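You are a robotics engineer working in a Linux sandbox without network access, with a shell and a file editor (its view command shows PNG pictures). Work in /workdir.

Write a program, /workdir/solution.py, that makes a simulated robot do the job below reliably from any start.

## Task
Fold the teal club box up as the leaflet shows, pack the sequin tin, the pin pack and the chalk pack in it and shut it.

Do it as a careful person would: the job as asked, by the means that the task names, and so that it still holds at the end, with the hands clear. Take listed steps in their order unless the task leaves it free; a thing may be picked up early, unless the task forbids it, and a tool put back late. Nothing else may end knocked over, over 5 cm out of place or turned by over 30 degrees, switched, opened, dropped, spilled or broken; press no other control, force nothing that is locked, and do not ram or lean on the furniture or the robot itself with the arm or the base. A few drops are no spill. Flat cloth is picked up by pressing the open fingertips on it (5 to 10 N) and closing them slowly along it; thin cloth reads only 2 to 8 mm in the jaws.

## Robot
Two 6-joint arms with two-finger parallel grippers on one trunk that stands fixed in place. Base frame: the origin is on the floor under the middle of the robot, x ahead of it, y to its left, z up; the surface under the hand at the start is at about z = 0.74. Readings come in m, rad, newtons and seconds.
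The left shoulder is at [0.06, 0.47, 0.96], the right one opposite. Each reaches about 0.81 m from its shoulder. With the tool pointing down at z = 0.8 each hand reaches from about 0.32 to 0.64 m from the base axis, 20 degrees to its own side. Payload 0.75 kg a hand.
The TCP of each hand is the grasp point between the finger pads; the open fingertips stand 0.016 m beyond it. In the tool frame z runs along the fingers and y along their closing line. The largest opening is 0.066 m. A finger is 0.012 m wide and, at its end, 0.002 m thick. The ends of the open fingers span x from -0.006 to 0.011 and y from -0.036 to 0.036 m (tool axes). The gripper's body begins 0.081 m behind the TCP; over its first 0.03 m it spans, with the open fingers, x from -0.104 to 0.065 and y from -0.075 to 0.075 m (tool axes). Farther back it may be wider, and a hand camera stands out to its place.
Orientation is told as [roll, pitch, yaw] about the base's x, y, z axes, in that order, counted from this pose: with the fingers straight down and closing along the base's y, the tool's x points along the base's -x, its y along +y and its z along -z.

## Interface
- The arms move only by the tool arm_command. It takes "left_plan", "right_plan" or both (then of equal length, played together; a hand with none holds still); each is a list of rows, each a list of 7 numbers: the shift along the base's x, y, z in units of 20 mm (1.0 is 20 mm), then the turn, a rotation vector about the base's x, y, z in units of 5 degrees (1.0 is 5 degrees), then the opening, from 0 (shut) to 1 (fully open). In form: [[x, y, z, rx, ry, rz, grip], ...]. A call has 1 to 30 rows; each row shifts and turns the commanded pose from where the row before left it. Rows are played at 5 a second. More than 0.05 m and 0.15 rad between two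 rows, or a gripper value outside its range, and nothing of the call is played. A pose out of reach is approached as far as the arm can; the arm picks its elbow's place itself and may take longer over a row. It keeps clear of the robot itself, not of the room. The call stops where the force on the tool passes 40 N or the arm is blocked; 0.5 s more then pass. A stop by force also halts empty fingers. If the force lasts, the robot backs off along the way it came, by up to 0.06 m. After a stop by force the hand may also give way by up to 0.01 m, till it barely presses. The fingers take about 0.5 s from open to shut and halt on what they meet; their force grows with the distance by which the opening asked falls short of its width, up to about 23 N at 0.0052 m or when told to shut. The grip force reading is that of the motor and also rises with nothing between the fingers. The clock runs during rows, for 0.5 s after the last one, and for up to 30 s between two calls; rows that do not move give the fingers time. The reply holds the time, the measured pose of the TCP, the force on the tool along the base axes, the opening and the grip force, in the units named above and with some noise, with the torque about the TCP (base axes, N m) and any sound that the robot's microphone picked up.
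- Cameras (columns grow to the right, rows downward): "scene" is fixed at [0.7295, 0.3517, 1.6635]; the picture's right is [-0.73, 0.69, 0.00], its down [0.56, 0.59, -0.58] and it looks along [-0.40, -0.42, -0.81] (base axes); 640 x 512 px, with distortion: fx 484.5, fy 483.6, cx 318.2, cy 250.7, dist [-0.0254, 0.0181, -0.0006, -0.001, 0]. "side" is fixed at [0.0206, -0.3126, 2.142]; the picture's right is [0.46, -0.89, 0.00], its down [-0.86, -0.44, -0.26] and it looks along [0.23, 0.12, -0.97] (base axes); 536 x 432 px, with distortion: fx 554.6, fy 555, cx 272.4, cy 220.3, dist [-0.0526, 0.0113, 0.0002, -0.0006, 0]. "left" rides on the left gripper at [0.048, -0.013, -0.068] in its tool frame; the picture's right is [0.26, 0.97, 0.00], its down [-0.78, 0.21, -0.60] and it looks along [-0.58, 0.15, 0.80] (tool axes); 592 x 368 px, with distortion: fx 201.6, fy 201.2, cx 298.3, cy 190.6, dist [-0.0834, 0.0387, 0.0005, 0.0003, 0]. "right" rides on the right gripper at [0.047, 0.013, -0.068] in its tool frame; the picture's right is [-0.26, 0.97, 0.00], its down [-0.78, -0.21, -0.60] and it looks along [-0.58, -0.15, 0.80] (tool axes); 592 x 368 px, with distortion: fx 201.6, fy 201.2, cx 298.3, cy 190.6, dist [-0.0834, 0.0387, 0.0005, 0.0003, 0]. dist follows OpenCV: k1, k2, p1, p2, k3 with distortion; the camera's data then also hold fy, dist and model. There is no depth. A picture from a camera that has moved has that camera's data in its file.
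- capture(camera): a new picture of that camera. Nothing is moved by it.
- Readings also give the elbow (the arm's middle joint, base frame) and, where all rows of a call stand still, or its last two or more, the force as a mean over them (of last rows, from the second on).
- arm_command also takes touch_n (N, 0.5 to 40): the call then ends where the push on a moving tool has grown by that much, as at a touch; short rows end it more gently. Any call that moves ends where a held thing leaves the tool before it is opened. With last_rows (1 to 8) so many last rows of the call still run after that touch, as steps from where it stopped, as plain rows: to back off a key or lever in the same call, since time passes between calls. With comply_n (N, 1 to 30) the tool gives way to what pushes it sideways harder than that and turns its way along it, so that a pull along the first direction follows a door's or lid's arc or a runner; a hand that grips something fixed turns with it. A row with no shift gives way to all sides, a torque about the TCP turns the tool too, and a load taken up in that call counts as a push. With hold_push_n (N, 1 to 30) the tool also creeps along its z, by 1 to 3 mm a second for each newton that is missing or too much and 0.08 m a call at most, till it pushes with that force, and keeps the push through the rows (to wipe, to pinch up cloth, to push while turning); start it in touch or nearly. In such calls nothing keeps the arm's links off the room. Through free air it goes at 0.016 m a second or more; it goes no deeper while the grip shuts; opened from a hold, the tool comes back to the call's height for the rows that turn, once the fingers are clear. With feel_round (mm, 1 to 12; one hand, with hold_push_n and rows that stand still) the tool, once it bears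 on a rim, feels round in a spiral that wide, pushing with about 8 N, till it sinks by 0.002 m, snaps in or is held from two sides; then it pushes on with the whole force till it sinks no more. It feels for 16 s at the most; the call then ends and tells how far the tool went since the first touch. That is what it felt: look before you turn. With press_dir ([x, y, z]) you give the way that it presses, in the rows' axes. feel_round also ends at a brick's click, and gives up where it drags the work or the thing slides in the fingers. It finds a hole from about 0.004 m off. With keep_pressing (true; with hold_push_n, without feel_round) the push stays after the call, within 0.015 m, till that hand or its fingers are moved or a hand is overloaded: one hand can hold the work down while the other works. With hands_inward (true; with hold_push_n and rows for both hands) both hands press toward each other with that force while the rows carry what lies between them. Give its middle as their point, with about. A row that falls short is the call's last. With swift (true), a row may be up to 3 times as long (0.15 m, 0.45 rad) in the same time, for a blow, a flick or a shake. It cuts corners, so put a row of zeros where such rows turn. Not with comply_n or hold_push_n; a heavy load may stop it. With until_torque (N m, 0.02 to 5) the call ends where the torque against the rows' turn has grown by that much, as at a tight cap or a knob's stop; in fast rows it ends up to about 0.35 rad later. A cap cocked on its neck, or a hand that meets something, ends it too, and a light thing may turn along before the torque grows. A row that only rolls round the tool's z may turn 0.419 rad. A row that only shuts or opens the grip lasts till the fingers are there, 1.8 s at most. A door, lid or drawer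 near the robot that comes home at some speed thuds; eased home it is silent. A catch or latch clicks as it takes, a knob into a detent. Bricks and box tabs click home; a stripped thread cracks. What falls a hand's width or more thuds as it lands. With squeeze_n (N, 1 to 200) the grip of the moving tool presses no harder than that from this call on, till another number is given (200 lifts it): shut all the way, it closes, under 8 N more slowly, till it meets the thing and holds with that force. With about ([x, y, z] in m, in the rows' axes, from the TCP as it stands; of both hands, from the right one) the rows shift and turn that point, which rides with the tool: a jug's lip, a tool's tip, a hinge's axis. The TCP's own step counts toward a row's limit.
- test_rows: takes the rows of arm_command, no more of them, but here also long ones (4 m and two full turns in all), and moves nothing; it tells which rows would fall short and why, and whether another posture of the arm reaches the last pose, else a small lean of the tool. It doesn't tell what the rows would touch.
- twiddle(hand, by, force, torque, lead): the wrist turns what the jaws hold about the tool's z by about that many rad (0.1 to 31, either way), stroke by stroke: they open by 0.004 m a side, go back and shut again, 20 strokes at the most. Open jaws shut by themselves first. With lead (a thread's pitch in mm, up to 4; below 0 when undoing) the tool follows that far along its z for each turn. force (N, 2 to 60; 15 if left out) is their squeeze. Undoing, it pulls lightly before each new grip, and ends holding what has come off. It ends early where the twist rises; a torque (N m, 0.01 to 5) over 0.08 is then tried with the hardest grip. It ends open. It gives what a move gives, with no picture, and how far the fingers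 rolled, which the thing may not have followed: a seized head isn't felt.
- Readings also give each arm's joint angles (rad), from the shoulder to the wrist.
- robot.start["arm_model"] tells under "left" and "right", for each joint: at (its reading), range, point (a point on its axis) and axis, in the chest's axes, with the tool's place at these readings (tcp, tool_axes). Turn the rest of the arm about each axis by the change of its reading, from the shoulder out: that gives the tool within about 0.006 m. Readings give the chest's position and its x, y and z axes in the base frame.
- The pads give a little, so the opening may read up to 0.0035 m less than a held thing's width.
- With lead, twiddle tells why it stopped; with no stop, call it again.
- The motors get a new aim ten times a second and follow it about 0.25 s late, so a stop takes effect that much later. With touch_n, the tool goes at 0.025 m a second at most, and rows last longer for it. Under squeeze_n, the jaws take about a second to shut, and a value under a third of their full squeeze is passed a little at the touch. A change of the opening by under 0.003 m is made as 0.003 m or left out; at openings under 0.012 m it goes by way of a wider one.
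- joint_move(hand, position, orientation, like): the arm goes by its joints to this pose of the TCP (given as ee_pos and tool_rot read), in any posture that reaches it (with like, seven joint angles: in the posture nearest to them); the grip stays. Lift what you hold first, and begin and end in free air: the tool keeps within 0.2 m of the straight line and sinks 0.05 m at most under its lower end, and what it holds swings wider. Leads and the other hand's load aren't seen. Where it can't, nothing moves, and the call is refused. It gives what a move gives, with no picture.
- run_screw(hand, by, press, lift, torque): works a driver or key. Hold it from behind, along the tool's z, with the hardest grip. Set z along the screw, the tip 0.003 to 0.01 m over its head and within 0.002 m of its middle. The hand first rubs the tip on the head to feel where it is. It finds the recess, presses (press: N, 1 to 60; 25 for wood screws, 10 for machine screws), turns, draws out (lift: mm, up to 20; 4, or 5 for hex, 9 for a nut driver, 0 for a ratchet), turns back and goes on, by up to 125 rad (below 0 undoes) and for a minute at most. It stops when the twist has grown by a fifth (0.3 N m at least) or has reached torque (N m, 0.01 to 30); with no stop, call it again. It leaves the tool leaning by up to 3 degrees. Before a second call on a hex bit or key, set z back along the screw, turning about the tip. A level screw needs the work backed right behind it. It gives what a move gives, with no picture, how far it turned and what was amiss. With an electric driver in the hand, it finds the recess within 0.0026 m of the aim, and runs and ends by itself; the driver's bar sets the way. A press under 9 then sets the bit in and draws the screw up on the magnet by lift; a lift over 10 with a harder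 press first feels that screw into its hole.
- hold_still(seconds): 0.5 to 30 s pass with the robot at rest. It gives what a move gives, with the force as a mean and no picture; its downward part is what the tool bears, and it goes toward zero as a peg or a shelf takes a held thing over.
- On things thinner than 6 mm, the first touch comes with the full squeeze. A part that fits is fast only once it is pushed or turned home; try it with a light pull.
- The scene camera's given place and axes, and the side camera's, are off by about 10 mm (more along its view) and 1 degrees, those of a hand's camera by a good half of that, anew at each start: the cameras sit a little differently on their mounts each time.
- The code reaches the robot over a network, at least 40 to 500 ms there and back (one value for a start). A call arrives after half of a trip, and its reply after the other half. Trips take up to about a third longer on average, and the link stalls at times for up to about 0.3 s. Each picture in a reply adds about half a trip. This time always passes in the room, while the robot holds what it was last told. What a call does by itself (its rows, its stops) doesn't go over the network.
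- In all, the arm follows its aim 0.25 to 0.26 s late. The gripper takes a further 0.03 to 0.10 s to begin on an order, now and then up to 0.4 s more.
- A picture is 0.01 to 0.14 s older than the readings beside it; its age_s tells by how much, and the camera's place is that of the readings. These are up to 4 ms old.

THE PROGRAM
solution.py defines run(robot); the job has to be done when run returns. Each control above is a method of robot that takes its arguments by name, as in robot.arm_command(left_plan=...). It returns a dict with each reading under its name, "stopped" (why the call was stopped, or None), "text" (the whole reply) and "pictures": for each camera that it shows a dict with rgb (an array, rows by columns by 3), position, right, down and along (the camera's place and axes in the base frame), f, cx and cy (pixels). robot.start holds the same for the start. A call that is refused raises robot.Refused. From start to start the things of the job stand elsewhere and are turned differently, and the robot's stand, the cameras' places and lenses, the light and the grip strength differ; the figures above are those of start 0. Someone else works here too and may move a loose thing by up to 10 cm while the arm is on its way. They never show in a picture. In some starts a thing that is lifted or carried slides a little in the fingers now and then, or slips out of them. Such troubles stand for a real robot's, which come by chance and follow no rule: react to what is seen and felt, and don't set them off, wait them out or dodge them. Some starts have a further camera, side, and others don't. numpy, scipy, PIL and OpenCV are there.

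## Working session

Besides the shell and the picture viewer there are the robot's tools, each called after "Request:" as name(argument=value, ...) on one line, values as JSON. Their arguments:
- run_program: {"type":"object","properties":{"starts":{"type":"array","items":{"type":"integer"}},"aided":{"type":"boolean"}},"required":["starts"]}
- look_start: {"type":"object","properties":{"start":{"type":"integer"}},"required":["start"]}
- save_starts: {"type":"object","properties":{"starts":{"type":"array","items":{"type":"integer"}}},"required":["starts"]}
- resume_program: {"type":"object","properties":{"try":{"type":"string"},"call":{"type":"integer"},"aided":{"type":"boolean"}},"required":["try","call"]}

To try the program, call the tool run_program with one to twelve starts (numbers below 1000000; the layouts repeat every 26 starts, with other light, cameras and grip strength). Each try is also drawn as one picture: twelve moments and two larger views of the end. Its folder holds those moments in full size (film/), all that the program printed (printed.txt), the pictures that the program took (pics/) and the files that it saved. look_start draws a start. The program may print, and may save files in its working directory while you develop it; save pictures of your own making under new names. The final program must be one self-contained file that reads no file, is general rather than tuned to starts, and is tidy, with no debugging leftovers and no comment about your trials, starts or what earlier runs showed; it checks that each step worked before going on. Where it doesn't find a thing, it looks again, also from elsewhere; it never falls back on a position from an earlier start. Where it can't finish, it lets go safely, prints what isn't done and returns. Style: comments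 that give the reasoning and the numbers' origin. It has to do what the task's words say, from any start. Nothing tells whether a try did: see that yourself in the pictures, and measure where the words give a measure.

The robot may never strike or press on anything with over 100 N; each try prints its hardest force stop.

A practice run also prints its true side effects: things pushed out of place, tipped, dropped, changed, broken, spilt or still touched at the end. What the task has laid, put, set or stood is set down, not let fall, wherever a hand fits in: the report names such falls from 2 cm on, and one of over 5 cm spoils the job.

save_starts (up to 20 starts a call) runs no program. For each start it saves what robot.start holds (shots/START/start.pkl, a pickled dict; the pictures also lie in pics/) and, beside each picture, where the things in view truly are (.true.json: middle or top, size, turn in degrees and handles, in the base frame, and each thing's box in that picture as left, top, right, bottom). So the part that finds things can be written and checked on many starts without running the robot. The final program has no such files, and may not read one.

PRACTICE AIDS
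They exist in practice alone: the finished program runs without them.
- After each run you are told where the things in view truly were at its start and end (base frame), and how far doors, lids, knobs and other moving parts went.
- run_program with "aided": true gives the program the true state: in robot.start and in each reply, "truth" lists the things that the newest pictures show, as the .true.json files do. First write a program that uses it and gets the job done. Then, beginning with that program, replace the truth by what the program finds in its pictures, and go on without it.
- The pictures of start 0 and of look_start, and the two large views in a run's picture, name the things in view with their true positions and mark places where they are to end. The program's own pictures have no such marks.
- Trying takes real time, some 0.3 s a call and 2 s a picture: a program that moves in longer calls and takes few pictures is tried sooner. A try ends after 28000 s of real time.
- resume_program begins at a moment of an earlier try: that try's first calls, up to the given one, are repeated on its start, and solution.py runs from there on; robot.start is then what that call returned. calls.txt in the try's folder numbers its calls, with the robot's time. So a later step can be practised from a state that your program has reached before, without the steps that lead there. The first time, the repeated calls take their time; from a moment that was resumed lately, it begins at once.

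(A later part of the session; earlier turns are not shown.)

```bash
cd /workdir/dev; cat e_plan.py g_move.py f_watch.py
```

```text
# ---------------------------------------------------------------- planning the moves

PLATE_FRONT, PLATE_TOP = .185, .835
UPPER_ARM_BALLS = np.arange(len(BALL_RADII)) >= len(BALL_RADII) - len(LINK_SHARES)


def plate_gap(balls):
    x, _, z = np.moveaxis(balls, -1, 0)
    return np.where(UPPER_ARM_BALLS, 1, np.hypot(np.maximum(x - PLATE_FRONT, 0), np.maximum(z - PLATE_TOP, 0))) - BALL_RADII


def bench_gap(balls):
    """Each ball's distance from the table, which the fingers may touch, and from the robot's plate."""
    return np.minimum(np.where(FINGERS, 1, balls[..., 2] - TABLE - BALL_RADII), plate_gap(balls))


class Room:
    """The bounds of the work place: the leaflet's leaning stand ahead, a wall to the right, and other people's things to
    the far left. They are drawn tight, so they are waived over any spot where an item has been seen lying free."""

    def __init__(self):
        self.free_spots = []

    def distance(self, points):
        x, y, z = np.moveaxis(points, -1, 0)
        leaflet = np.maximum((.60 - x) * .87 + (z - TABLE) * .5, np.abs(y + .12) - .30)
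        least = np.min([leaflet, y + .62, np.max([.54 - x, .41 - y, z - .95], axis=0)], axis=0)
        for spot in self.free_spots:
            least = np.maximum(least, .095 - norm(points[..., :2] - spot, axis=-1))
        return least


def box_gap(balls, box):
    """Each ball's distance from the box; for those well above it, their height over it will do."""
    gap = balls[..., 2] - box.top
    near = gap - BALL_RADII < .06
    gap[near] = box.distance(balls[near])
    return gap - BALL_RADII


def thing_gap(balls, things):
    return np.min([np.ones(balls.shape[:-1])] + [thing.distance(balls) - BALL_RADII for thing in things], axis=0)


def arm_gap(postures, swept):
    """For each of an arm's postures, given as balls, the least distance from all that the other arm sweeps."""
    radii = np.resize(BALL_RADII, swept.size // 3)
    gaps = (cdist(postures.reshape(-1, 3), swept.reshape(-1, 3)) - radii).min(1)
    return (gaps.reshape(postures.shape[:-1]) - BALL_RADII).min(-1)


class Way:
    """Row by row: where a fingertip is, its push, the jaws' opening, how far the hand has turned (a rotation vector),
    and the box as it should then stand."""

    def __init__(self, box, point, opening=0., force=ZERO, turn=ZERO):
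        self.columns = [box], [point], [opening], [force], [turn]
        self.boxes, self.points, self.openings, self.forces, self.turns = self.columns

    def to(self, point=None, force=None, opening=None, box=None, turn=None, step=.012, rows=1):
        """Goes on evenly to these values, in so many rows at least; what isn't given stays."""
        if point is not None:
            rows = max(rows, int(np.ceil(norm(point - self.points[-1]) / step)))
        for values, last in zip(self.columns[1:], (point, opening, force, turn)):
            values.extend(np.linspace(values[-1], values[-1] if last is None else last, rows + 1)[1:])
        self.boxes.extend([box or self.boxes[-1]] * rows)
        return self

    def by(self, shift, **others):
        return self.to(self.points[-1] + shift, **others)

    def onward(self):
        """A new way that begins where this one ends."""
        return Way(*(values[-1] for values in self.columns))

    def piece(self, first, rows):
        piece = self.onward()
        for part, values in zip(piece.columns, self.columns):
            part[:] = values[first:first + rows + 1]
        return piece

    def pieces(self, rows):
        return [self.piece(first, rows) for first in range(0, len(self.points) - 1, rows)]

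    def samples(self):
        """The ends and a row for about every 25 mm or 15 degrees."""
        moves = norm(np.diff(self.points, axis=0), axis=1) / .025 + norm(np.diff(self.turns, axis=0), axis=1) / rad(15)
        rows = {*np.unique(np.r_[0, np.cumsum(moves)] // 1, return_index=True)[1], len(moves)}
        return [tuple(values[row] for values in self.columns) for row in sorted(rows)]


class Grip:
    """How a hand follows its ways: the tool's axes and which finger leads (see pad). The merit ranks the choices."""

    def __init__(self, arm, axes, finger=0, bias=0.):
        self.arm, self.axes, self.finger, self.bias = arm, axes, finger, bias
        self.ways, self.swept, self.merit = [], None, bias

    def path(self, way, shift=ZERO):
        return self.arm.trace(np.array(way.points) + shift, spin(np.array(way.turns)) @ self.axes, np.array(way.openings),
                              np.array(way.forces), self.finger)

    def tip(self):
        return self.arm.tip(self.finger)


def pad_grips(arm, outward, tilt, leans=(0,)):
    """Grips whose outer finger has its pad toward -outward and is tilted to reach under; they may lean sideways."""
    upright = tool_axes(leaning(-outward, tilt), outward)
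    return [Grip(arm, upright @ about(1, rad(lean)) * vec(finger, finger, 1), finger, -abs(lean) * .008)
            for lean in leans for finger in (1, -1)]


def wall_grips(arm, across, leans):
    """Grips that take an upright wall between the jaws, leaning along it."""
    return [Grip(arm, tool_axes(leaning(np.cross(across, UP), lean), across * way), 0, -abs(lean) * .008)
            for lean in leans for way in (1, -1)]


def tip_grips(arm, point, tilts):
    """Grips for the shut fingers' tip at any roll, leaning more or less away from the shoulder."""
    away = deg(np.arctan2(*(point - arm.shoulder)[1::-1]))
    return [Grip(arm, tool_axes(leaning(level(away + turn), tilt), level(away + turn + 90)) @ about(2, rad(roll)), 0,
                 (tilts[0] - tilt) * .008)
            for tilt in tilts for turn in (range(-75, 76, 25) if tilt else [0]) for roll in range(0, 360, 45)]


def rated(grips, ways, things, bare=FINGERS, meanwhile=()):
    """Those grips of one arm that can follow the ways. Ample room adds 1 to the merit, the least allowed adds 0.
    The balls marked as bare may touch the box. At the ways' end the hand also keeps clear of the boxes in meanwhile."""
    arm, samples = grips[0].arm, [sample for way in ways for sample in way.samples()]
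    axes, fingers = np.array([grip.axes for grip in grips]), np.array([grip.finger for grip in grips])
    postures = np.array([arm.postures(point, spin(turn) @ axes, opening, fingers) for _, point, opening, _, turn in samples])
    ease = np.minimum(joint_room(postures).min(0) / .25, 1)
    able, swept = np.flatnonzero(ease > 0), []
    if not able.size:
        return []
    ease, fingers = ease[able], fingers[able]
    for (box, _, opening, force, _), q in zip(samples, postures[:, able]):
        balls = arm.balls(q, opening)
        gap = np.minimum(bench_gap(balls) - .004, np.where(bare, 1, box_gap(balls, box) - .002))
        ease = np.min([ease, gap.min(-1) / .02, thing_gap(balls, things).min(-1) / .01], axis=0)
        if norm(force) > 5:
            # The robot refuses an aim that meets its own body, even where the hand never gets that far.
            aim = q + arm.torques(q, force, pad(fingers, opening)) / STIFFNESS
            swept.append(arm.balls(aim, opening))
            ease = np.min([ease, joint_room(aim) / .2, plate_gap(swept[-1]).min(-1) / .012], axis=0)
        swept.append(balls)
    for box in meanwhile:
        ease = np.minimum(ease, np.where(bare, 1, box_gap(balls, box) - .002).min(-1) / .02)
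    for index, room, balls in zip(able, ease, np.swapaxes(swept, 0, 1)):
        grips[index].ways, grips[index].swept, grips[index].merit = ways, balls, grips[index].bias + room
    return [grips[index] for index in able[ease > 0]]


def best(grips, what):
    if not grips:
        raise Trouble(f'no hand reaches {what}')
    return max(grips, key=lambda grip: grip.merit)


def crowding(gap):
    """The merit that two hands lose by coming closer to each other than 40 mm."""
    return min(0, (gap - .04) / .02) if gap > .012 else -np.inf


def best_pair(workers, holders, fit=lambda worker, holder: 0):
    """The working and the holding grip that have most merit together and keep clear of each other."""
    most, found = -np.inf, None
    for worker in sorted(workers, key=lambda grip: -grip.merit):
        merits = [(worker.merit + holder.merit + fit(worker, holder), holder) for holder in holders
                  if holder.arm is not worker.arm]
        merits.sort(key=lambda entry: -entry[0])
        for first in range(0, len(merits), 50):
            batch = [(merit, holder) for merit, holder in merits[first:first + 50] if merit > most]
            if not batch:
                break
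            gaps = arm_gap(np.array([holder.swept[-2:] for _, holder in batch]), worker.swept).min(-1)
            for (merit, holder), gap in zip(batch, gaps):
                if merit + crowding(gap) > most:
                    most, found = merit + crowding(gap), (worker, holder)
    log('pair', len(workers), len(holders), round(most, 2), *([found[0].arm.name, round(found[0].merit, 2), round(found[1].merit, 2), arm_gap(found[1].swept[-1], found[0].swept) * 1000] if found else []))
    if not found:
        raise Trouble('the hands cannot both reach the box')
    return found


# ---------------------------------------------------------------- moving the box

# Both hands reach well only into a small patch between them, so the box is moved for each stage of the work. These are
# its poses (x, y, yaw) with the lid to the robot's left; with the lid to its right they are mirrored.
STAGES = {'sides': (.408, -.06, -12), 'front': (.40, -.065, 1), 'lid': (.418, -.135, 6), 'shut': (.40, -.005, 3)}


class Mover(Watcher):
    stage, setbacks = None, 0

    @property
    def lid_left(self):
        return self.box.axes[1, 1] > 0

    @property
    def lid_hand(self):
        return self.arms['left' if self.lid_left else 'right']

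    @property
    def front_hand(self):
        return self.other(self.lid_hand)

    def stage_pose(self, stage):
        x, y, yaw = STAGES[stage]
        return vec(x, y, yaw) if self.lid_left else vec(x, -y, 180 - yaw)

    def until(self, done, step, expected, failure, tries=4):
        """Does a step and looks, again if need be, till it is done. The step should leave the expected crease angles."""
        self.setbacks = 0
        for _ in range(tries):
            if done():
                return
            try:
                step()
            except Trouble as trouble:
                log('SETBACK', trouble)
                self.setbacks += 1
                self.withdraw()
            self.look(expected)
        if not done():
            raise Trouble(failure)

    def bring(self, pose, slack=1):
        """Moves the box to within 10 mm and 3.5 degrees of a pose, or so many times that."""
        for _ in range(7):
            change = self.box.change_to(pose)
            if norm(change[:2]) < .01 * slack and abs(change[2]) < 3.5 * slack:
                return
            walls = [wall for wall in ('right side', 'left side') if self.box.state[wall] > 60]
            for share in 1, .5, .25:
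                boxes = self.underway(self.box.pose + change * share)
                grips = self.wall_pinch(boxes, walls) if walls else self.pressing_pair(boxes)
                if grips:
                    break
            else:
                raise Trouble('the hands cannot reach the box to move it')
            self.move_box(grips)
            self.box, slack = boxes[-1], slack * 1.15
            self.look()

    def underway(self, pose):
        """The box at every 8 mm or 2.5 degrees of its way to a pose."""
        change = self.box.change_to(pose)
        return [self.box.changed(dict(zip(POSE, self.box.pose + change * share)))
                for share in steps(0, 1, 1 / max(norm(change[:2]) / .008, abs(change[2]) / 2.5, 4))]

    def wall_pinch(self, boxes, walls):
        """The best grip with which one hand takes a side wall between its jaws and moves the box by it."""
        grips = []
        for wall, y in product(walls, (-35, 0, 35)):
            points = [box.at(wall, PANELS[wall][2][0] * 110, y) for box in boxes]
            down = Way(self.box, points[0] + UP * .07, .03).to(points[0])
            along = down.onward().to(opening=0., rows=4)
            for box, point in zip(boxes[1:], points[1:]):
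                along.to(point, box=box, turn=turn_between(self.box.axes, box.axes))
            up = along.onward().to(rows=2).to(opening=.03, rows=3).by(UP * .07, step=.02)
            for arm in self.arms.values():
                grips += rated(wall_grips(arm, self.box.axes[:, 0], range(-40, 41, 10)), [down, along, up], self.obstacles())
        return sorted(grips, key=lambda grip: grip.merit)[-1:]

    def pressing_pair(self, boxes):
        """The best grips with which both hands press on the flat blank and slide it: a fingertip grips the card better
        than the table does. Spots nearer than 0.34 m are shunned, where the blank may stick out over the table's edge."""
        choices = []
        for arm, rows in (self.front_hand, (-110, -50, 10)), (self.lid_hand, (160, 210, 260)):
            choices.append([])
            for x, y in product((-55, 0, 55), rows):
                points = [box.at('base', x, y, 1.5) for box in boxes]
                down = Way(self.box, points[0] + UP * .07).to(points[0] + UP * .004, step=.015)
                along = down.onward().by(-UP * .004).to(force=-UP * SLIDE, rows=3)
                for box, point, last in zip(boxes[1:], points[1:], points):
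                    along.to(point, (unit(point - last) * TABLE_FRICTION - UP) * SLIDE, box=box)
                up = along.to(rows=2).onward().by(UP * .002, force=ZERO).by(UP * .06, step=.02)
                grips = tip_grips(arm, points[len(points) // 2], TILTS)
                grips = rated(grips, [down, along, up], self.obstacles(), TIPS)
                for grip in sorted(grips, key=lambda grip: grip.merit)[-3:]:
                    grip.merit -= 20 * max(.34 - np.min(points, 0)[0], 0) + abs(x) * .002
                    choices[-1].append(grip)
        most, found = -np.inf, None
        for pair in sorted(product(*choices), key=lambda pair: -pair[0].merit - pair[1].merit):
            merit = pair[0].merit + pair[1].merit
            if merit > most and (merit := merit + crowding(arm_gap(pair[0].swept, pair[1].swept).min())) > most:
                most, found = merit, pair
        log('slide', *map(len, choices), most)
        return found

    def move_box(self, grips):
        self.let_go()
        if len(grips) == 1:
            self.park(self.other(grips[0].arm))
        for grip in grips:
            self.approach(grip)
        self.confirm(grips[-1].arm)
        for part in range(3):
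            if not self.play({grip.arm: grip.path(grip.ways[part])[1:] for grip in grips}):
                raise Trouble('a hand was stopped while it moved the box')
            [say(self, 'move', grip) for grip in grips if part == 1]

    def hold(self, grip):
        if self.holds.get(grip.arm) is not grip:
            self.let_go(grip.arm)
            self.approach(grip)
            self.confirm(grip.arm)
            self.follow(grip, grip.ways[0])
            self.holds[grip.arm] = grip
            say(self, 'hold', grip.arm)

    def pair_up(self, workers, spots, fit=lambda worker, holder: 0):
        """Picks one of the working grips, sets the other hand on one of the spots to hold the box, brings the working
        hand to its start, and returns the two grips."""
        meanwhile = workers and [box for way in workers[0].ways for box, *_ in way.samples()]
        worker, holder = best_pair(workers, self.holding_grips(spots, {self.other(grip.arm) for grip in workers}, meanwhile[::2]), fit)
        self.let_go(worker.arm)
        self.hold(holder)
        return worker, holder


# ---------------------------------------------------------------- looking

SIGHT = unit(vec(-.22, 0, 1))       # in tool axes, the middle of what a hand's camera sees beyond the fingertips


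class Watcher(Hands):

    def __init__(self, robot):
        super().__init__(robot)
        self.wood, self.sought_from = np.zeros(MAP_SHAPE, bool), []

    def view(self, camera):
        reply = self.robot.capture(camera=camera)
        keep(self, reply, camera)
        return View(reply['pictures'][camera], self.arms.values(), self.arms.get(camera))

    def fixed_views(self):
        return [self.view(camera) for camera in ('scene', 'side') if camera in self.robot.start['pictures']]

    def view_from(self, arm, posture):
        self.go(arm, posture, FULL_OPENING)
        return self.view(arm.name)

    def outlooks(self, arm, targets, distances, tilts):
        """Easy postures in free air from which the hand's camera looks at one of the targets."""
        lines = [-UP] + [leaning(level(heading), tilt) for tilt in tilts for heading in range(0, 360, 30)]
        turns = np.array([tool_axes(line, level(roll)) for line in lines for roll in range(0, 360, 30)])
        axes = turns @ tool_axes(SIGHT, vec(0, 1, 0)).T
        q = np.concatenate([arm.solve(target - turns[..., 2] * distance - axes @ arm.camera[0], axes)
                            for target in targets for distance in distances])
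        q = q[(joint_room(q) > .25) & (np.abs(q[:, 3]) < 1.2) & (np.abs(q[:, 5]) < 2.2)]
        return q[self.clearance(arm, Path(q, FULL_OPENING)) > .05]

    def varied_views(self, arm, targets, count):
        """Pictures of the targets from postures that are as unlike each other as can be."""
        q, chosen, weights = self.outlooks(arm, targets, [.29], [28]), [self.home(arm)], vec(2, 2, 2, 1, 1.5, .6)
        for _ in range(min(count, len(q))):
            chosen.append(q[cdist(q * weights, chosen * weights).min(1).argmax()])
        return [self.view_from(arm, posture) for posture in sorted(chosen[1:], key=lambda posture: posture[5])]

    def face(self, arm, points, unlike=(), distances=(.24, .30, .36)):
        """Takes a hand to where its camera shows the most of the points, and large, and returns the camera's place.
        It keeps to its own side, and away from the places in unlike."""
        middle = (points.min(0) + points.max(0)) / 2
        q = np.r_[self.outlooks(arm, [middle], distances, (20, 35, 50)), [self.home(arm)]]
        place, axes = arm.pose(q)
        place = place + axes @ arm.camera[0]
        rays = unit(points - place[:, None]) @ axes
        x, y, z = np.moveaxis(rays @ arm.camera[1], -1, 0)
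        fingers = (arm.balls(q[0], FULL_OPENING)[FINGERS] - place[0]) @ axes[0]
        hidden = (rays @ fingers.T > np.sqrt(np.sum(fingers ** 2, 1) - (BALL_RADII[FINGERS] + .004) ** 2)).any(-1)
        # The picture reaches 1.45 to the sides and 0.9 up and down (tangents).
        shown = (np.abs(x) < 1.35 * z) & (np.abs(y) < .83 * z) & ~hidden
        merit = shown.mean(1) ** 2 * np.sqrt(np.abs(place - middle)[:, 2]) / norm(place - middle, axis=1)
        merit -= .03 * norm(q - arm.q, axis=1) + 8 * np.maximum(.09 - place[:, 1] * -arm.mirror[1] - middle[1] * arm.mirror[1], 0)
        for other in unlike:
            merit -= 8 * np.maximum(.16 - norm(place - other, axis=1), 0)
        self.go(arm, q[merit.argmax()], FULL_OPENING)
        return place[merit.argmax()]

    def look(self, expected={}, arms=None):
        """Finds the box and its creases anew from two pictures, or from more if they don't agree with one another."""
        arms = arms or sorted(self.arms.values(), key=lambda arm: norm(arm.tip() - self.box.middle))
        self.let_go(*arms)
        places, box = [], self.box
        for turn in 12, 45, 180:
            # The base and the panels that were worked on count most.
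            points, views = np.concatenate([box.changed(expected).corners(name) for name in [*PANELS, *['base', *expected] * 3]]), []
            for arm in arms:
                places.append(self.face(arm, points, places[-2:]))
                views += [self.view(arm.name)] * (arms[0] is arms[1])
            views = views or [self.view(arm.name) for arm in arms]
            box, share = recognise(self.past_items(views), box, expected, turn)
            looked(self, box, share, expected)
            if share > .62:
                self.box = box
                return self.notice(views)
        raise Trouble('the box is not to be recognised')

    def past_items(self, views):
        for view, item in product(views, self.items.values()):
            view.ignore(item.corners())
        return views

    def confirm(self, arm):
        """Makes sure, just before a hand touches the box, that it is still where it was seen."""
        view = self.view(arm.name)
        if arm.load is not None:
            view.ignore(arm.point(arm.q, arm.load))
        wrong = Edges(*self.past_items([view]), self.box).contradicted()
        log('confirm', wrong.sum(), len(wrong))
        if wrong.sum() > len(wrong) * .3 + 4:
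            raise Trouble('the box has been moved')

    def notice(self, views):
        """Takes note of the items and the bare wood in the pictures. An item that is missing at its place is forgotten."""
        for name in SIZES:
            fit, item = max((spot(view, name, self.box) for view in views), key=lambda match: match[0])
            known = self.items.get(name)
            if fit > (.3 if known and item and known.offset(item) < .015 else .38):
                self.items[name] = item
                noticed(self, item, fit)
            elif known and any(view.shows(known.middle + UP * .01 + (known.corners() - known.middle) * vec(1, 1, 0), self.box) for view in views):
                log('lost', name, fit)
                del self.items[name]
        self.note_wood(views)

    def note_wood(self, views):
        for view in views:
            self.wood |= (view.laid_flat(view.wooden) > .5) & view.resolves(MAP_POINTS)

    def search(self, name):
        """The item as last seen; if it isn't known, the hands look for it over their halves of the table, from ever new
        places, and at whatever looks like it to the fixed cameras."""
        for attempt, arm in product(range(3), self.arms.values()):
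            if name in self.items:
                break
            self.let_go()
            area = np.array(list(product((.25, .42, .58), (-.6, -.45, -.3, -.15, 0), [TABLE]))) * arm.mirror
            if attempt:
                self.park()
                fit, guess = max((spot(view, name, self.box) for view in self.fixed_views()), key=lambda match: match[0])
                if fit > .15 and guess.pose[1] * arm.mirror[1] < .05:
                    area = guess.corners()
            self.sought_from.append(self.face(arm, area, self.sought_from[-2 * attempt:][:2 * attempt], (.30, .36, .42)))
            self.notice([self.view(arm.name)])
            self.park(arm)
        if name not in self.items:
            raise Trouble(f'the {name} was not found')
        return self.items[name]

    def bare(self, spots, item):
        """Which spots have nothing but wood, or this item, within 45 mm. Specks of up to 6 mm are the pictures' grain."""
        wood = cv2.medianBlur(np.uint8(self.wood | (item.distance(MAP_POINTS) < .015)), 3)
        room = cv2.distanceTransform(wood, cv2.DIST_L2, 5) * CELL
        return map_coordinates(room, ((spots[:, :2] - MAP_CORNER) / CELL).T, order=0) > .045

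    def survey(self):
        """Finds the flat blank, roughly with the fixed cameras, and then calibrates both arms on it. If it has been moved
        meanwhile, the pictures don't belong together."""
        def roughly():
            self.park()
            return locate(self.fixed_views(), Box({'x': .42, 'y': -.05, 'yaw': 0}), range(-180, 180, 5))

        for _ in range(3):
            blank, views = roughly(), []
            log('rough', blank.pose * [1e3, 1e3, 1])
            for arm in self.arms.values():
                views += self.varied_views(arm, [blank.at('base', 0, y) for y in (-70, 60, 190)], 8)
                self.park(arm)
            if norm(roughly().at('lid', 0, 130) - blank.at('lid', 0, 130)) < .018:
                self.box = calibrate(views, blank)
            if self.box:
                self.note_wood(views)
                return self.look()
        raise Trouble('the flat box was not found')
```

```bash
cd /workdir/dev; cat x_dbg.py t_job.py t_all.py t_roll.py dry.py; cat c_box.py
```

```text
import builtins, pickle, time, os, sys
_f = open('out.txt', 'w')
np.set_printoptions(precision=1, suppress=True, linewidth=220)
def log(*a, **k): builtins.print(*[round(float(x), 2) if isinstance(x, float) else x for x in a], **k, file=_f, flush=True)
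def odd(r): return [l[:200] for l in r['text'].split('\n') if not l.startswith(('stops so', 'left_', 'right_', 'chest', 'time', 'left joints', 'right joints'))] or ''
NAMES = {n: n for n in PANELS if n != 'base'} | {'front': 'front wall', 'top': 'wall top', 'inner': 'inner wall', 'back': 'back wall', 'flap': 'lid flap', 'left wing': 'left lid wing', 'right wing': 'right lid wing'}
TRUTH = {}
def truth(r):
    TRUTH.update({t['name'].replace('teal club box ', ''): t for t in r.get('truth') or []}); return TRUTH
def true_box(r):
    T = truth(r)
    if 'teal club box' not in T: return None
    b = T['teal club box']; now = {t['name'].replace('teal club box ', '') for t in r.get('truth') or []}
    st = {n: T[m]['now'] for n, m in NAMES.items() if m in T} | {'x': b['centre'][0], 'y': b['centre'][1], 'yaw': b['yaw']}
    use = [n for n in NAMES if NAMES[n] in now and PANELS[n][0] == 'base']
    if use:
        def res(x):
            B = Box(st | dict(zip(('x', 'y', 'yaw'), x)))
            return np.concatenate([(B.at(n, *PANELS[n][1]) - T[NAMES[n]]['pivot'])[:2] for n in use] + [x[:2] - b['centre'][:2], [(x[2] - b['yaw']) * .001]])
        st |= dict(zip(('x', 'y', 'yaw'), least_squares(res, [st['x'], st['y'], st['yaw']], x_scale=[.001, .001, 1]).x))
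    return Box(st)
def say(rig, tag, arm, names=(), last=[None]):
    finger = getattr(arm, 'finger', 0); arm = getattr(arm, 'arm', arm)
    T = truth(rig.reply); B = true_box(rig.reply) or rig.box; g = arm.goal; tip = pad(finger, g.opening[-1]); loc = lambda p: (p - B.middle) @ B.axes * 1000 + [0, 0, 1.5]
    c = lambda v: ' '.join('%.1f' % x for x in v); now = vec(B.state['x'] * 1000, B.state['y'] * 1000, B.state['yaw'], T.get('teal club box', {}).get('tilt', 0))
    moved = last[0] is None or np.abs(now - last[0]).max() > 1.4
    if moved: last[0] = now
    log(tag, '%.0fs' % rig.reply['time_s'], arm.name[0], 'tip', c(loc(arm.tip(finger))), '| miss', c(loc(arm.point(arm.q, pad(finger, arm.opening))) - loc(arm.point(g.q[-1], tip))), '| F', ' '.join('%.0f' % x for x in arm.force @ B.axes), '|', c([B.state[n] for n in names]), *(['| box', c(now)] if moved else []), *odd(rig.reply))
class Counted:
    def __init__(self, robot, n=0): self._r, self.n, self.start, self.Refused = robot, n, robot.start, robot.Refused
    def __getattr__(self, k):
        f = getattr(self._r, k)
        def call(**a): self.n += 1; return f(**a)
        return call
class _P(pickle.Pickler):
    def persistent_id(self, o):
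        if isinstance(o, type) and globals().get(o.__name__) is o and o.__module__ == __name__: return o.__name__
        if isinstance(o, Counted): return 'robot'
class _U(pickle.Unpickler):
    def persistent_load(self, k): return self.robot if k == 'robot' else globals()[k]
def mark(job, name):
    reply, job.reply = job.reply, None
    with open(name + '.ckpt', 'wb') as f: _P(f).dump((job.robot.n, TRUTH, job))
    job.reply = reply; log('=== mark', name, 'call', job.robot.n, '%.0fs' % reply['time_s'])
def restore(robot, run, name):
    u = _U(open('/workdir/runs/%s/%s.ckpt' % (run, name), 'rb')); u.robot = Counted(robot); u.robot.n, T, job = u.load(); TRUTH.update(T); job.take(robot.start); return job
SHOWN = []
def keep(job, reply, camera):
    truth(reply); SHOWN.extend(reply.get('truth') or []); p = dict(reply['pictures'][camera]); p['rgb'] = cv2.imencode('.png', p['rgb'])[1]
    with open('views.pkl', 'ab') as f: pickle.dump(dict(kind='view', camera=camera, n=getattr(job.robot, 'n', 0), t=job.reply['time_s'], picture=p, truth=reply.get('truth'), arms={n: dict(vars(a)) | {'goal': None} for n, a in job.arms.items()}, box=job.box and job.box.state, items={n: (i.pose, i.floor) for n, i in job.items.items()}), f)
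def short(k): return ''.join(w[0] for w in k.split()) if ' ' in k else k
def stopped(rig):
    if rig.reply['stopped'] or 'out of reach' in rig.reply['text']: log('STOP call', rig.robot.n, (rig.reply['stopped'] or str(odd(rig.reply)))[:130])
def looked(job, box, share, expected, last={}):
    T = {t['name'].replace('teal club box ', ''): t for t in SHOWN}; B = true_box({'truth': list(SHOWN)}) if 'teal club box' in T else None; SHOWN.clear()
    tr = {n: T[m]['now'] for n, m in NAMES.items() if m in T}
    log('box c%d %.0fs q%.0f' % (job.robot.n, job.reply['time_s'], share * 100), '%.0f %.0f %.1f' % (*box.pose[:2] * 1e3, box.pose[2]), *(['(%.0f %.0f %.1f)' % tuple(B.change_to(box.pose) * [1e3, 1e3, 1])] if B else []),
        ' '.join('%s %.0f' % (short(k), box.state[k]) + ('/%.0f' % tr[k] if abs(tr.get(k, box.state[k]) - box.state[k]) > 3 else '') for k in PANELS if k in expected or abs(last.get(k, 0) - box.state[k]) > 5 or abs(tr.get(k, box.state[k]) - box.state[k]) > 6))
    last.update(box.state)
    with open('views.pkl', 'ab') as f: pickle.dump(dict(kind='look', before=job.box.state, expected=expected, true=(B or box).state | tr, found=box.state), f)
def noticed(job, item, fit, last={}):
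    t = TRUTH.get(item.name)
    if item.name not in last or last[item.name].offset(item) > .005: log('item', item.name[:3], '%.0f' % (fit * 100), item.pose * [1e3, 1e3, 1], *([(item.pose - [*t['centre'][:2], t['yaw']]) * [1e3, 1e3, 1], t['tilt']] if t else []))
    last[item.name] = item
def resume(robot, run, name, changes={}, look=True):
    job = restore(robot, run, name); job.holds.clear(); B = true_box(robot.start)
    for arm in job.arms.values(): arm.aim, arm.aim_doubt, arm.goal, arm.trim = (arm.read_place, arm.read_axes), vec(1, 1), Path(arm.q, arm.opening), np.zeros(6)
    job.box = job.box.changed(changes)
    if look: job.look()
    return job
def queued():
    lines = open('/workdir/dev/queue.txt').read().split('\n'); open('/workdir/dev/queue.txt', 'w').write('\n'.join(lines[1:])); log('Q', lines[0]); return eval(lines[0])
def whole(job, first=0, last=9):
    parts=[lambda:(job.survey(),[log(a.name,deg(a.zero),a.mount[:3]*1e3,deg(a.mount[3:])) for a in job.arms.values()],mark(job,'surveyed')),
           lambda:(job.clear_table(),mark(job,'cleared')),job.fold_box,lambda:(job.pack_all(),mark(job,'packed')),job.shut,job.finish]
    for part in parts[first:last]: part()
    log('DONE cpu',time.process_time(),'wall',time.time()-T0)
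T0=time.time()
def run(robot):
    try: main(robot)
    except Trouble as e: log('TROUBLE', e)
    except Exception:
        import traceback; log(traceback.format_exc())
def main(robot): truth(robot.start); whole(Job(Counted(robot)))
def main(robot):
    run, changes = queued()
    job = resume(robot, run, "ears", {'front': 52, 'top': 9, 'inner': 0} | changes, False); job.stage = 'front'; job.look({'front': 51, 'top': 9, 'inner': 0}); job.square_side = lambda side: 0
    def follow(grip, way, shift=ZERO):
        if len(way.points) < 25: return Job.follow(job, grip, way, shift)
        for p in way.pieces(5):
            m = Job.follow(job, grip, p, shift); say(job, 'r', grip, ['front', 'top', 'inner'])
        return m
    if changes.get('trace'): job.follow = follow
    job.fold_front(); log('DONE', job.clicks)
exec(open('/workdir/dev/off.py').read())
import json,glob
def say(*a,**k): pass
def mark(job,name): log('===',name,'cpu',time.process_time(),'rows',job.nrows)
class Dry(Job):
    nrows=0
    def put(self,arm,q,o): arm.read_place,arm.read_axes=arm.pose(q); arm.opening=o; arm.force=ZERO
    def play(self,paths,**o):
        for a,p in paths.items(): a.rows(p); self.put(a,p.q[-1],p.opening[-1])
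        self.nrows+=max(map(len,paths.values()))+4; return True
    def jaws(self,arm,opening,**o):
        if 'squeeze_n' in o and not opening: self.w=min(self.items.values(),key=lambda i:norm(i.middle-arm.tip())).size[1]
        arm.opening=opening or getattr(self,'w',0); arm.goal=Path(arm.goal.q,opening); self.nrows+=6
    def take(self,r): pass
    def follow(self,grip,way,shift=ZERO):
        m=Job.follow(self,grip,way,shift)
        if getattr(self,'pinching',0): grip.arm.opening=3*CARD
        return m
    def pinch_front(self,ways):
        self.pinching=1
        try: return Job.pinch_front(self,ways)
        finally: self.pinching=0
    def press_front(self,top,clicks): Job.press_front(self,top,clicks); self.clicks+=2
    def view(self,c): self.nrows+=5
    def face(self,arm,points,*a):
        p=Job.face(self,arm,points,*a)
        if os.environ.get('V'): log('view',arm.name,(p-self.box.middle)*1e3,arm.read_axes[:,2]*10,arm.read_axes[:,0]*10)
        return p
    def look(self,expected={},arms=None):
        arms = arms or sorted(self.arms.values(), key=lambda arm: norm(arm.tip() - self.box.middle)); self.let_go(*arms); P=[]
        self.box=self.box.changed(expected)
        for a in arms: P.append(self.face(a,np.concatenate([self.box.corners(n) for n in PANELS]),P))
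        log('box',self.box.pose*[1e3,1e3,1],expected)
    def confirm(self,arm): pass
    def notice(self,views): self.items.update(self.true)
    def set_down(self,grip,goal,anyhow=False): self.true[goal.name]=goal; log('place',grip.arm.name,goal.name,goal.pose*[1e3,1e3,1]); Job.set_down(self,grip,goal,anyhow)
    def search(self,name): self.items[name]=self.true[name]; return self.items[name]
    def bare(self,spots,item): return spots[:,1]<.365
def dry(n):
    f=Fake(n); f.hold_still=lambda **k:None; job=Dry(f); job.reply=dict(f.start)
    T={t['name']:t for g in glob.glob('/workdir/shots/%d/pics/*.true.json'%n) for t in json.load(open(g))['things']}
    b=T['teal club box']; job.box=Box(dict(x=b['centre'][0],y=b['centre'][1],yaw=b['yaw'])); job.items={k:Item(k,(*T[k]['centre'][:2],T[k]['yaw'])) for k in SIZES if k in T}
    job.true=dict(job.items)
    if len(job.items)<3: log('missing',n,set(SIZES)-set(job.items))
    job.park(); return job
if __name__=='__main__':
    for n in map(int,sys.argv[1:]):
        log('START',n); job=dry(n)
        try: job.clear_table(); mark(job,'cleared'); job.fold_box(); job.pack_all(); mark(job,'packed'); job.shut(); mark(job,'shut')
        except (Trouble,KeyError) as e: log('TROUBLE',repr(e))


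# ---------------------------------------------------------------- the box

CARD = 3 * MM


def mirrored(outline):
    return [(-x, y) for x, y in outline[::-1]]


def symmetric(half):
    return half + mirrored(half)


# The flat blank in mm, measured from pictures: x to its right, y toward the lid, the origin in the base's middle.
# Each panel has its parent, a point on its crease, the direction away from the crease, and its outline.
PANELS = {
    'base': (None, (0, 0), (0, 1), symmetric([(86.5, -81.6), (86.5, 81.6)])),
    'front': ('base', (0, -81.6), (0, -1), symmetric([(85, -129.6), (85, -81.6)])),
    'top': ('front', (0, -129.6), (0, -1), symmetric([(83, -136.4), (83, -129.6)])),
    'inner': ('top', (0, -136.4), (0, -1), symmetric([(30, -182.5), (32, -185), (63, -185), (65, -182.5),
                                                      (81.5, -182.5), (81.5, -136.4)])),
    'back': ('base', (0, 81.6), (0, 1), symmetric([(85, 81.6), (85, 129.6)])),
    'lid': ('back', (0, 129.6), (0, 1), symmetric([(82, 129.6), (82, 282.5)])),
    'flap': ('lid', (0, 282.5), (0, 1), symmetric([(77, 282.5), (65, 322)])),
    'right side': ('base', (86.5, 0), (1, 0), [(86.5, -78.3), (134.5, -78.3), (134.5, 78.3), (86.5, 78.3)]),
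    'right front ear': ('right side', (88.5, -78.3), (0, -1),
                        [(88.5, -78.3), (88.5, -137), (122.5, -137), (133, -118), (133, -78.3)]),
    'right back ear': ('right side', (88.5, 78.3), (0, 1),
                       [(88.5, 78.3), (133, 78.3), (133, 113), (122.5, 132), (88.5, 132)]),
    'right wing': ('lid', (82, 0), (1, 0),
                   [(82, 132.5), (91, 140), (101, 150), (112, 162), (121, 177), (121, 261), (82, 276.5)]),
}
PANELS.update({name.replace('right', 'left'): (parent.replace('right', 'left'), (-crease[0], crease[1]),
                                               (-away[0], away[1]), mirrored(outline))
               for name, (parent, crease, away, outline) in PANELS.items() if 'right' in name})
OUTLINES = {name: np.array(panel[3]) * MM for name, panel in PANELS.items()}
RANGES = {name: (-40, 124) if 'ear' in name else (0, 108 if name == 'inner' else 96) for name in PANELS}
HULLS = {name: (sides[:, :2], -sides[:, 2]) for name, outline in OUTLINES.items() for sides in [ConvexHull(outline).equations]}


class Box:
    """Where the box is (x, y of the base's middle, yaw in degrees) and how far each crease is folded (degrees)."""

    def __init__(self, state):
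        self.state = {name: 0. for name in PANELS} | state
        self.axes = about(2, rad(self.state['yaw']))
        self.middle = vec(self.state['x'], self.state['y'], TABLE + CARD / 2)
        self.pose = vec(*self.middle[:2], self.state['yaw'])
        self.frames = {'base': (self.axes, self.middle)}

    def changed(self, changes):
        return Box(self.state | changes)

    def change_to(self, pose):
        change = pose - self.pose
        return vec(*change[:2], (change[2] + 180) % 360 - 180)

    def frame(self, name):
        """Rotation and shift that take a panel from its place in the flat blank to the base frame."""
        if name not in self.frames:
            parent, crease, away, _ = PANELS[name]
            axes, shift = self.frame(parent)
            fold = about(1, -away[0] * rad(self.state[name])) if away[0] else about(0, away[1] * rad(self.state[name]))
            crease = vec(*crease, 0) * MM
            self.frames[name] = axes @ fold, shift + axes @ (crease - fold @ crease)
        return self.frames[name]

    @cached_property
    def stacks(self):
        """All panels' rotations and all their shifts."""
        return [np.array(stack) for stack in zip(*map(self.frame, PANELS))]

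    def at(self, name, x, y, z=0):
        """The point of a panel at x, y of the flat blank, z off the card's middle toward its inner face (mm)."""
        axes, shift = self.frame(name)
        return shift + axes @ vec(x, y, z) * MM

    def away(self, name):
        return self.frame(name)[0] @ vec(*PANELS[name][2], 0)

    def inward(self, name):
        return self.frame(name)[0][:, 2]

    def corners(self, name):
        axes, shift = self.frame(name)
        return OUTLINES[name] @ axes[:, :2].T + shift

    def solids(self):
        return [np.r_[self.corners(name) + self.inward(name) * CARD / 2, self.corners(name) - self.inward(name) * CARD / 2]
                for name in PANELS]

    def depth(self, eye, points):
        """Where the rays from the eye first meet the card, as a share of their way to the points."""
        least = np.full(len(points), np.inf)
        for name, (normals, limits) in HULLS.items():
            axes, shift = self.frame(name)
            start, rays = (eye - shift) @ axes, (points - eye) @ axes
            for face in CARD / 2, -CARD / 2:
                share = (face - start[2]) / (rays[:, 2] + 1e-12)
                inside = ((start[:2] + rays[:, :2] * share[:, None]) @ normals.T < limits).all(1)
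                least = np.where(inside & (share > 0), np.minimum(least, share), least)
        return least

    @cached_property
    def top(self):
        return max(self.corners(name)[:, 2].max() for name in PANELS) + CARD / 2

    def distance(self, points, names=PANELS):
        """Distance from the points to the nearest panel, each taken as the rectangle round it."""
        least = np.inf
        for name in names:
            axes, shift = self.frame(name)
            local = (points - shift) @ axes
            inside = np.clip(local, [*OUTLINES[name].min(0), -CARD / 2], [*OUTLINES[name].max(0), CARD / 2])
            least = np.minimum(least, norm(local - inside, axis=-1))
        return least


# The things to pack, in the task's order, with their length, width and height in mm.
SIZES = {'sequin tin': (50, 50, 20), 'pin pack': (62, 42, 20), 'chalk pack': (70, 36, 19)}


class Item:
    """One of the things to pack, lying flat at a pose (x, y, yaw in degrees) on a floor of that height."""

    def __init__(self, name, pose, floor=TABLE):
        self.name, self.pose, self.floor = name, vec(*pose), floor
        self.size = vec(*SIZES[name]) * MM
        self.round = self.size[0] == self.size[1]
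        self.axes = about(2, rad(pose[2]))
        self.middle = vec(*pose[:2], floor + self.size[2] / 2)

    def corners(self):
        """Points round its lower rim, then the same round its upper rim."""
        ring = [level(angle)[:2] for angle in range(0, 360, 15)] if self.round else [(1, 1), (-1, 1), (-1, -1), (1, -1)]
        return np.array([(x, y, z) for z in (-1, 1) for x, y in ring]) * self.size / 2 @ self.axes.T + self.middle

    def distance(self, points):
        x, y, z = np.moveaxis(np.abs((points - self.middle) @ self.axes), -1, 0)
        local = np.stack([np.hypot(x, y), 0 * y, z] if self.round else [x, y, z], -1)
        return norm(np.maximum(local - self.size / 2, 0), axis=-1)

    def offset(self, other):
        """How far another pose of it is from this one, at its worst corner."""
        turn = 0 if self.round else (other.pose[2] - self.pose[2] + 90) % 180 - 90
        return norm(other.middle - self.middle) + abs(rad(turn)) * self.size[0] / 2
```

```bash
cd /workdir/runs; for d in 076_start*; do echo "## $d"; awk '/=== mark cleared/{f=1} /=== mark sides/{f=0} f' $d/out.txt | grep -A1 '^dwell' | grep -v '^--' | cut -c1-150; done
```

```text
## 076_start120
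dwell 262s r tip 54.6 -59.8 18.9 | miss 0.1 0.5 1.2 | F 7 -0 11 | 151.8
fit 387 410 {}
dwell 393s l tip -56.8 51.1 17.2 | miss 0.6 1.1 -0.6 | F -6 1 10 | 153.8
fit 467 538 {}
## 076_start121
dwell 244s r tip 55.6 -58.8 20.0 | miss -0.1 2.2 2.5 | F 6 1 12 | 149.0
fit 423 459 {}
dwell 374s l tip -57.8 51.4 15.9 | miss 0.9 1.9 -1.8 | F -8 1 9 | 158.0
fit 476 534 {}
## 076_start122
dwell 264s r tip 60.4 -51.8 21.0 | miss 0.7 0.7 2.3 | F 7 1 12 | 148.8
fit 398 447 {}
dwell 332s l tip -54.2 56.4 20.9 | miss 0.4 0.2 3.9 | F -6 -1 11 | 147.0
fit 492 545 {}
## 076_start124
dwell 249s r tip 57.4 -55.1 22.2 | miss 1.1 2.1 3.8 | F 8 2 10 | 147.3
fit 393 420 {}
dwell 310s l tip -53.0 49.7 18.1 | miss 2.9 -0.9 -0.6 | F -5 -0 8 | 155.8
fit 464 498 {}
## 076_start125
dwell 268s r tip 57.8 -52.4 20.6 | miss 1.1 1.6 2.7 | F 6 2 12 | 148.1
fit 426 453 {}
dwell 393s l tip -58.8 56.8 19.0 | miss 0.0 2.7 1.3 | F -7 3 11 | 150.6
fit 506 558 {}
## 076_start126
dwell 284s r tip 50.4 -61.2 19.2 | miss 0.7 1.5 2.2 | F 6 1 12 | 148.5
fit 325 354 {}
dwell 342s l tip -60.1 47.8 19.9 | miss 0.7 -0.5 2.4 | F -6 -0 10 | 150.4
fit 449 511 {}
## 076_start127
dwell 230s r tip 55.4 -49.7 20.2 | miss -0.5 2.2 1.7 | F 6 2 11 | 150.8
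fit 414 422 {}
dwell 295s l tip -58.6 56.5 20.6 | miss 0.6 -0.1 2.6 | F -6 0 10 | 148.8
fit 507 553 {}
## 076_start129
dwell 281s r tip 56.0 -52.7 20.6 | miss 0.2 1.0 1.8 | F 6 1 12 | 150.3
fit 307 347 {'right front ear': (5, 22)}
dwell 424s l tip -57.7 59.7 15.0 | miss 0.0 4.1 -2.7 | F -7 1 8 | 156.5
fit 448 488 {}
## 076_start130
dwell 288s l tip -55.3 -58.1 21.0 | miss -0.8 2.1 2.9 | F -7 1 13 | 147.9
fit 385 427 {}
dwell 399s r tip 56.2 49.9 20.8 | miss -0.8 -0.7 3.1 | F 6 2 12 | 149.7
fit 475 549 {}
## 076_start132
dwell 280s r tip 54.0 -51.5 16.0 | miss -2.5 1.5 -1.4 | F 7 3 8 | 157.6
fit 422 517 {'right side': (33, 91)}
dwell 417s l tip -59.3 57.8 14.8 | miss -0.8 4.0 -2.9 | F -8 3 10 | 157.9
fit 416 497 {'left back ear': (1, 19)}
## 076_start134
dwell 296s l tip -55.6 -57.4 20.9 | miss 0.2 0.0 1.7 | F -6 0 11 | 150.2
fit 348 374 {}
dwell 349s r tip 58.0 54.6 22.4 | miss -0.2 1.4 2.3 | F 6 -0 10 | 149.5
fit 471 532 {}
## 076_start144
dwell 242s r tip 56.6 -63.0 15.2 | miss -1.8 1.9 -1.4 | F 6 2 10 | 156.7
fit 410 464 {}
dwell 302s l tip -53.0 47.4 18.5 | miss 0.6 0.6 1.6 | F -7 -1 10 | 151.0
fit 408 482 {'right front ear': (2, 23)}
```

```bash
cd /workdir/runs; awk '/=== mark back/{f=1} f' 076_start129/out.txt | cut -c1-160 | head -60; grep -n "=== mark" 076_start129/out.txt 076_start122/out.txt
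```

```text
=== mark back call 463 1289s
confirm 1 83
move 1309s r tip -86.3 34.7 23.3 | miss 2.1 -1.5 -1.7 | F -2 -4 1 |  | box 402.4 -5.8 3.2 0.0
fit 541 634 {'right side': (33, 87)}
fit 542 634 {'right side': (33, 87)}
fit 543 635 {'right side': (33, 87)}
box c475 1321s q86 401 -5 3.4 (-2 50 25.7) 
grip sequin tin 48.3 7.3 1339s r tip 85.3 -387.4 2.7 | miss -0.3 -0.1 -2.2 | F -1 -0 3 | 
confirm 0 27
down 1356s r tip -38.7 21.0 6.5 | miss 1.0 -1.2 -1.5 | F -1 -1 0 | 
item seq 80 [362.  15.   5.] [ -2.   2. 179.] 0
fit 548 679 {'right side': (37, 96)}
fit 550 679 {'right side': (39, 96)}
fit 549 679 {'right side': (38, 96)}
box c501 1367s q81 401 -5 3.3 (-1 0 0.1) 
grip pin pack 41.2 7.6 1397s r tip -18.1 -468.7 3.6 | miss 0.4 1.1 -1.4 | F 0 -1 2 | 
confirm 1 109
down 1417s r tip 31.2 24.8 7.5 | miss -0.5 -1.5 -0.5 | F 0 0 0 | 
item pin 85 [431.  22.   4.] [-1.  1.  0.] 0
fit 543 670 {'right side': (38, 92)}
fit 545 671 {'right side': (38, 92)}
fit 545 672 {'right side': (38, 92)}
box c534 1429s q81 401 -5 3.3 (-1 0 0.0) top 74/80
grip chalk pack 0.0 0.1 1456s l tip -29.8 343.8 2.1 | miss -2.6 2.6 -2.9 | F -1 -0 -0 | 
SETBACK the chalk pack is not gripped across its width
fit 501 563 {}
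box c552 1468s q89 401 -5 3.2 (-1 -0 0.0) top 73/80
item cha 72 [375. 246.  -1.] [-1. -1.  0.] 0
SETBACK no hand can take the chalk pack to its place
fit 519 639 {'right side': (38, 91)}
fit 520 640 {'right side': (38, 92)}
fit 520 640 {'right side': (38, 92)}
box c563 1487s q81 402 -5 3.4 (-1 0 0.2) top 71/80 lfe 83/90
SETBACK no hand can take the chalk pack to its place
fit 515 636 {'right side': (36, 90)}
fit 516 638 {'right side': (36, 91)}
fit 517 637 {'right side': (36, 91)}
box c571 1496s q81 402 -4 3.3 (-1 1 0.3) top 68/80 lfe 83/90
SETBACK no hand can take the chalk pack to its place
fit 517 646 {'right side': (37, 95)}
fit 518 645 {'right side': (38, 96)}
fit 518 646 {'right side': (38, 96)}
box c579 1505s q80 401 -4 3.3 (-1 1 0.3) top 66/80 lfe 83/90
SETBACK no hand can take the chalk pack to its place
fit 509 647 {'right side': (35, 98)}
fit 509 648 {'right side': (36, 98)}
fit 510 648 {'right side': (36, 98)}
box c587 1514s q79 402 -5 3.4 (-1 1 0.4) top 64/80 lfe 83/90
SETBACK no hand can take the chalk pack to its place
fit 549 673 {'right side': (37, 94)}
fit 548 675 {'right side': (37, 94)}
fit 547 676 {'right side': (36, 95)}
box c595 1523s q81 402 -4 3.4 (-1 1 0.3) top 64/80 lfe 83/90
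SETBACK no hand can take the chalk pack to its place
fit 548 673 {'right side': (35, 93)}
fit 545 672 {'right side': (35, 93)}
fit 545 672 {'right side': (35, 93)}
box c603 1533s q81 402 -4 3.4 (-1 1 0.4) top 64/80 lfe 83/90
SETBACK no hand can take the chalk pack to its place
fit 548 677 {'right side': (38, 94)}
076_start129/out.txt:24:=== mark surveyed call 49 117s
076_start129/out.txt:32:=== mark cleared call 80 184s
076_start129/out.txt:73:=== mark sides call 172 448s
076_start129/out.txt:108:=== mark ears call 266 726s
076_start129/out.txt:144:=== mark front call 349 964s
076_start129/out.txt:184:=== mark wings call 447 1237s
076_start129/out.txt:191:=== mark back call 463 1289s
076_start122/out.txt:23:=== mark surveyed call 50 104s
076_start122/out.txt:32:=== mark cleared call 79 157s
076_start122/out.txt:62:=== mark sides call 148 353s
076_start122/out.txt:103:=== mark ears call 257 642s
```

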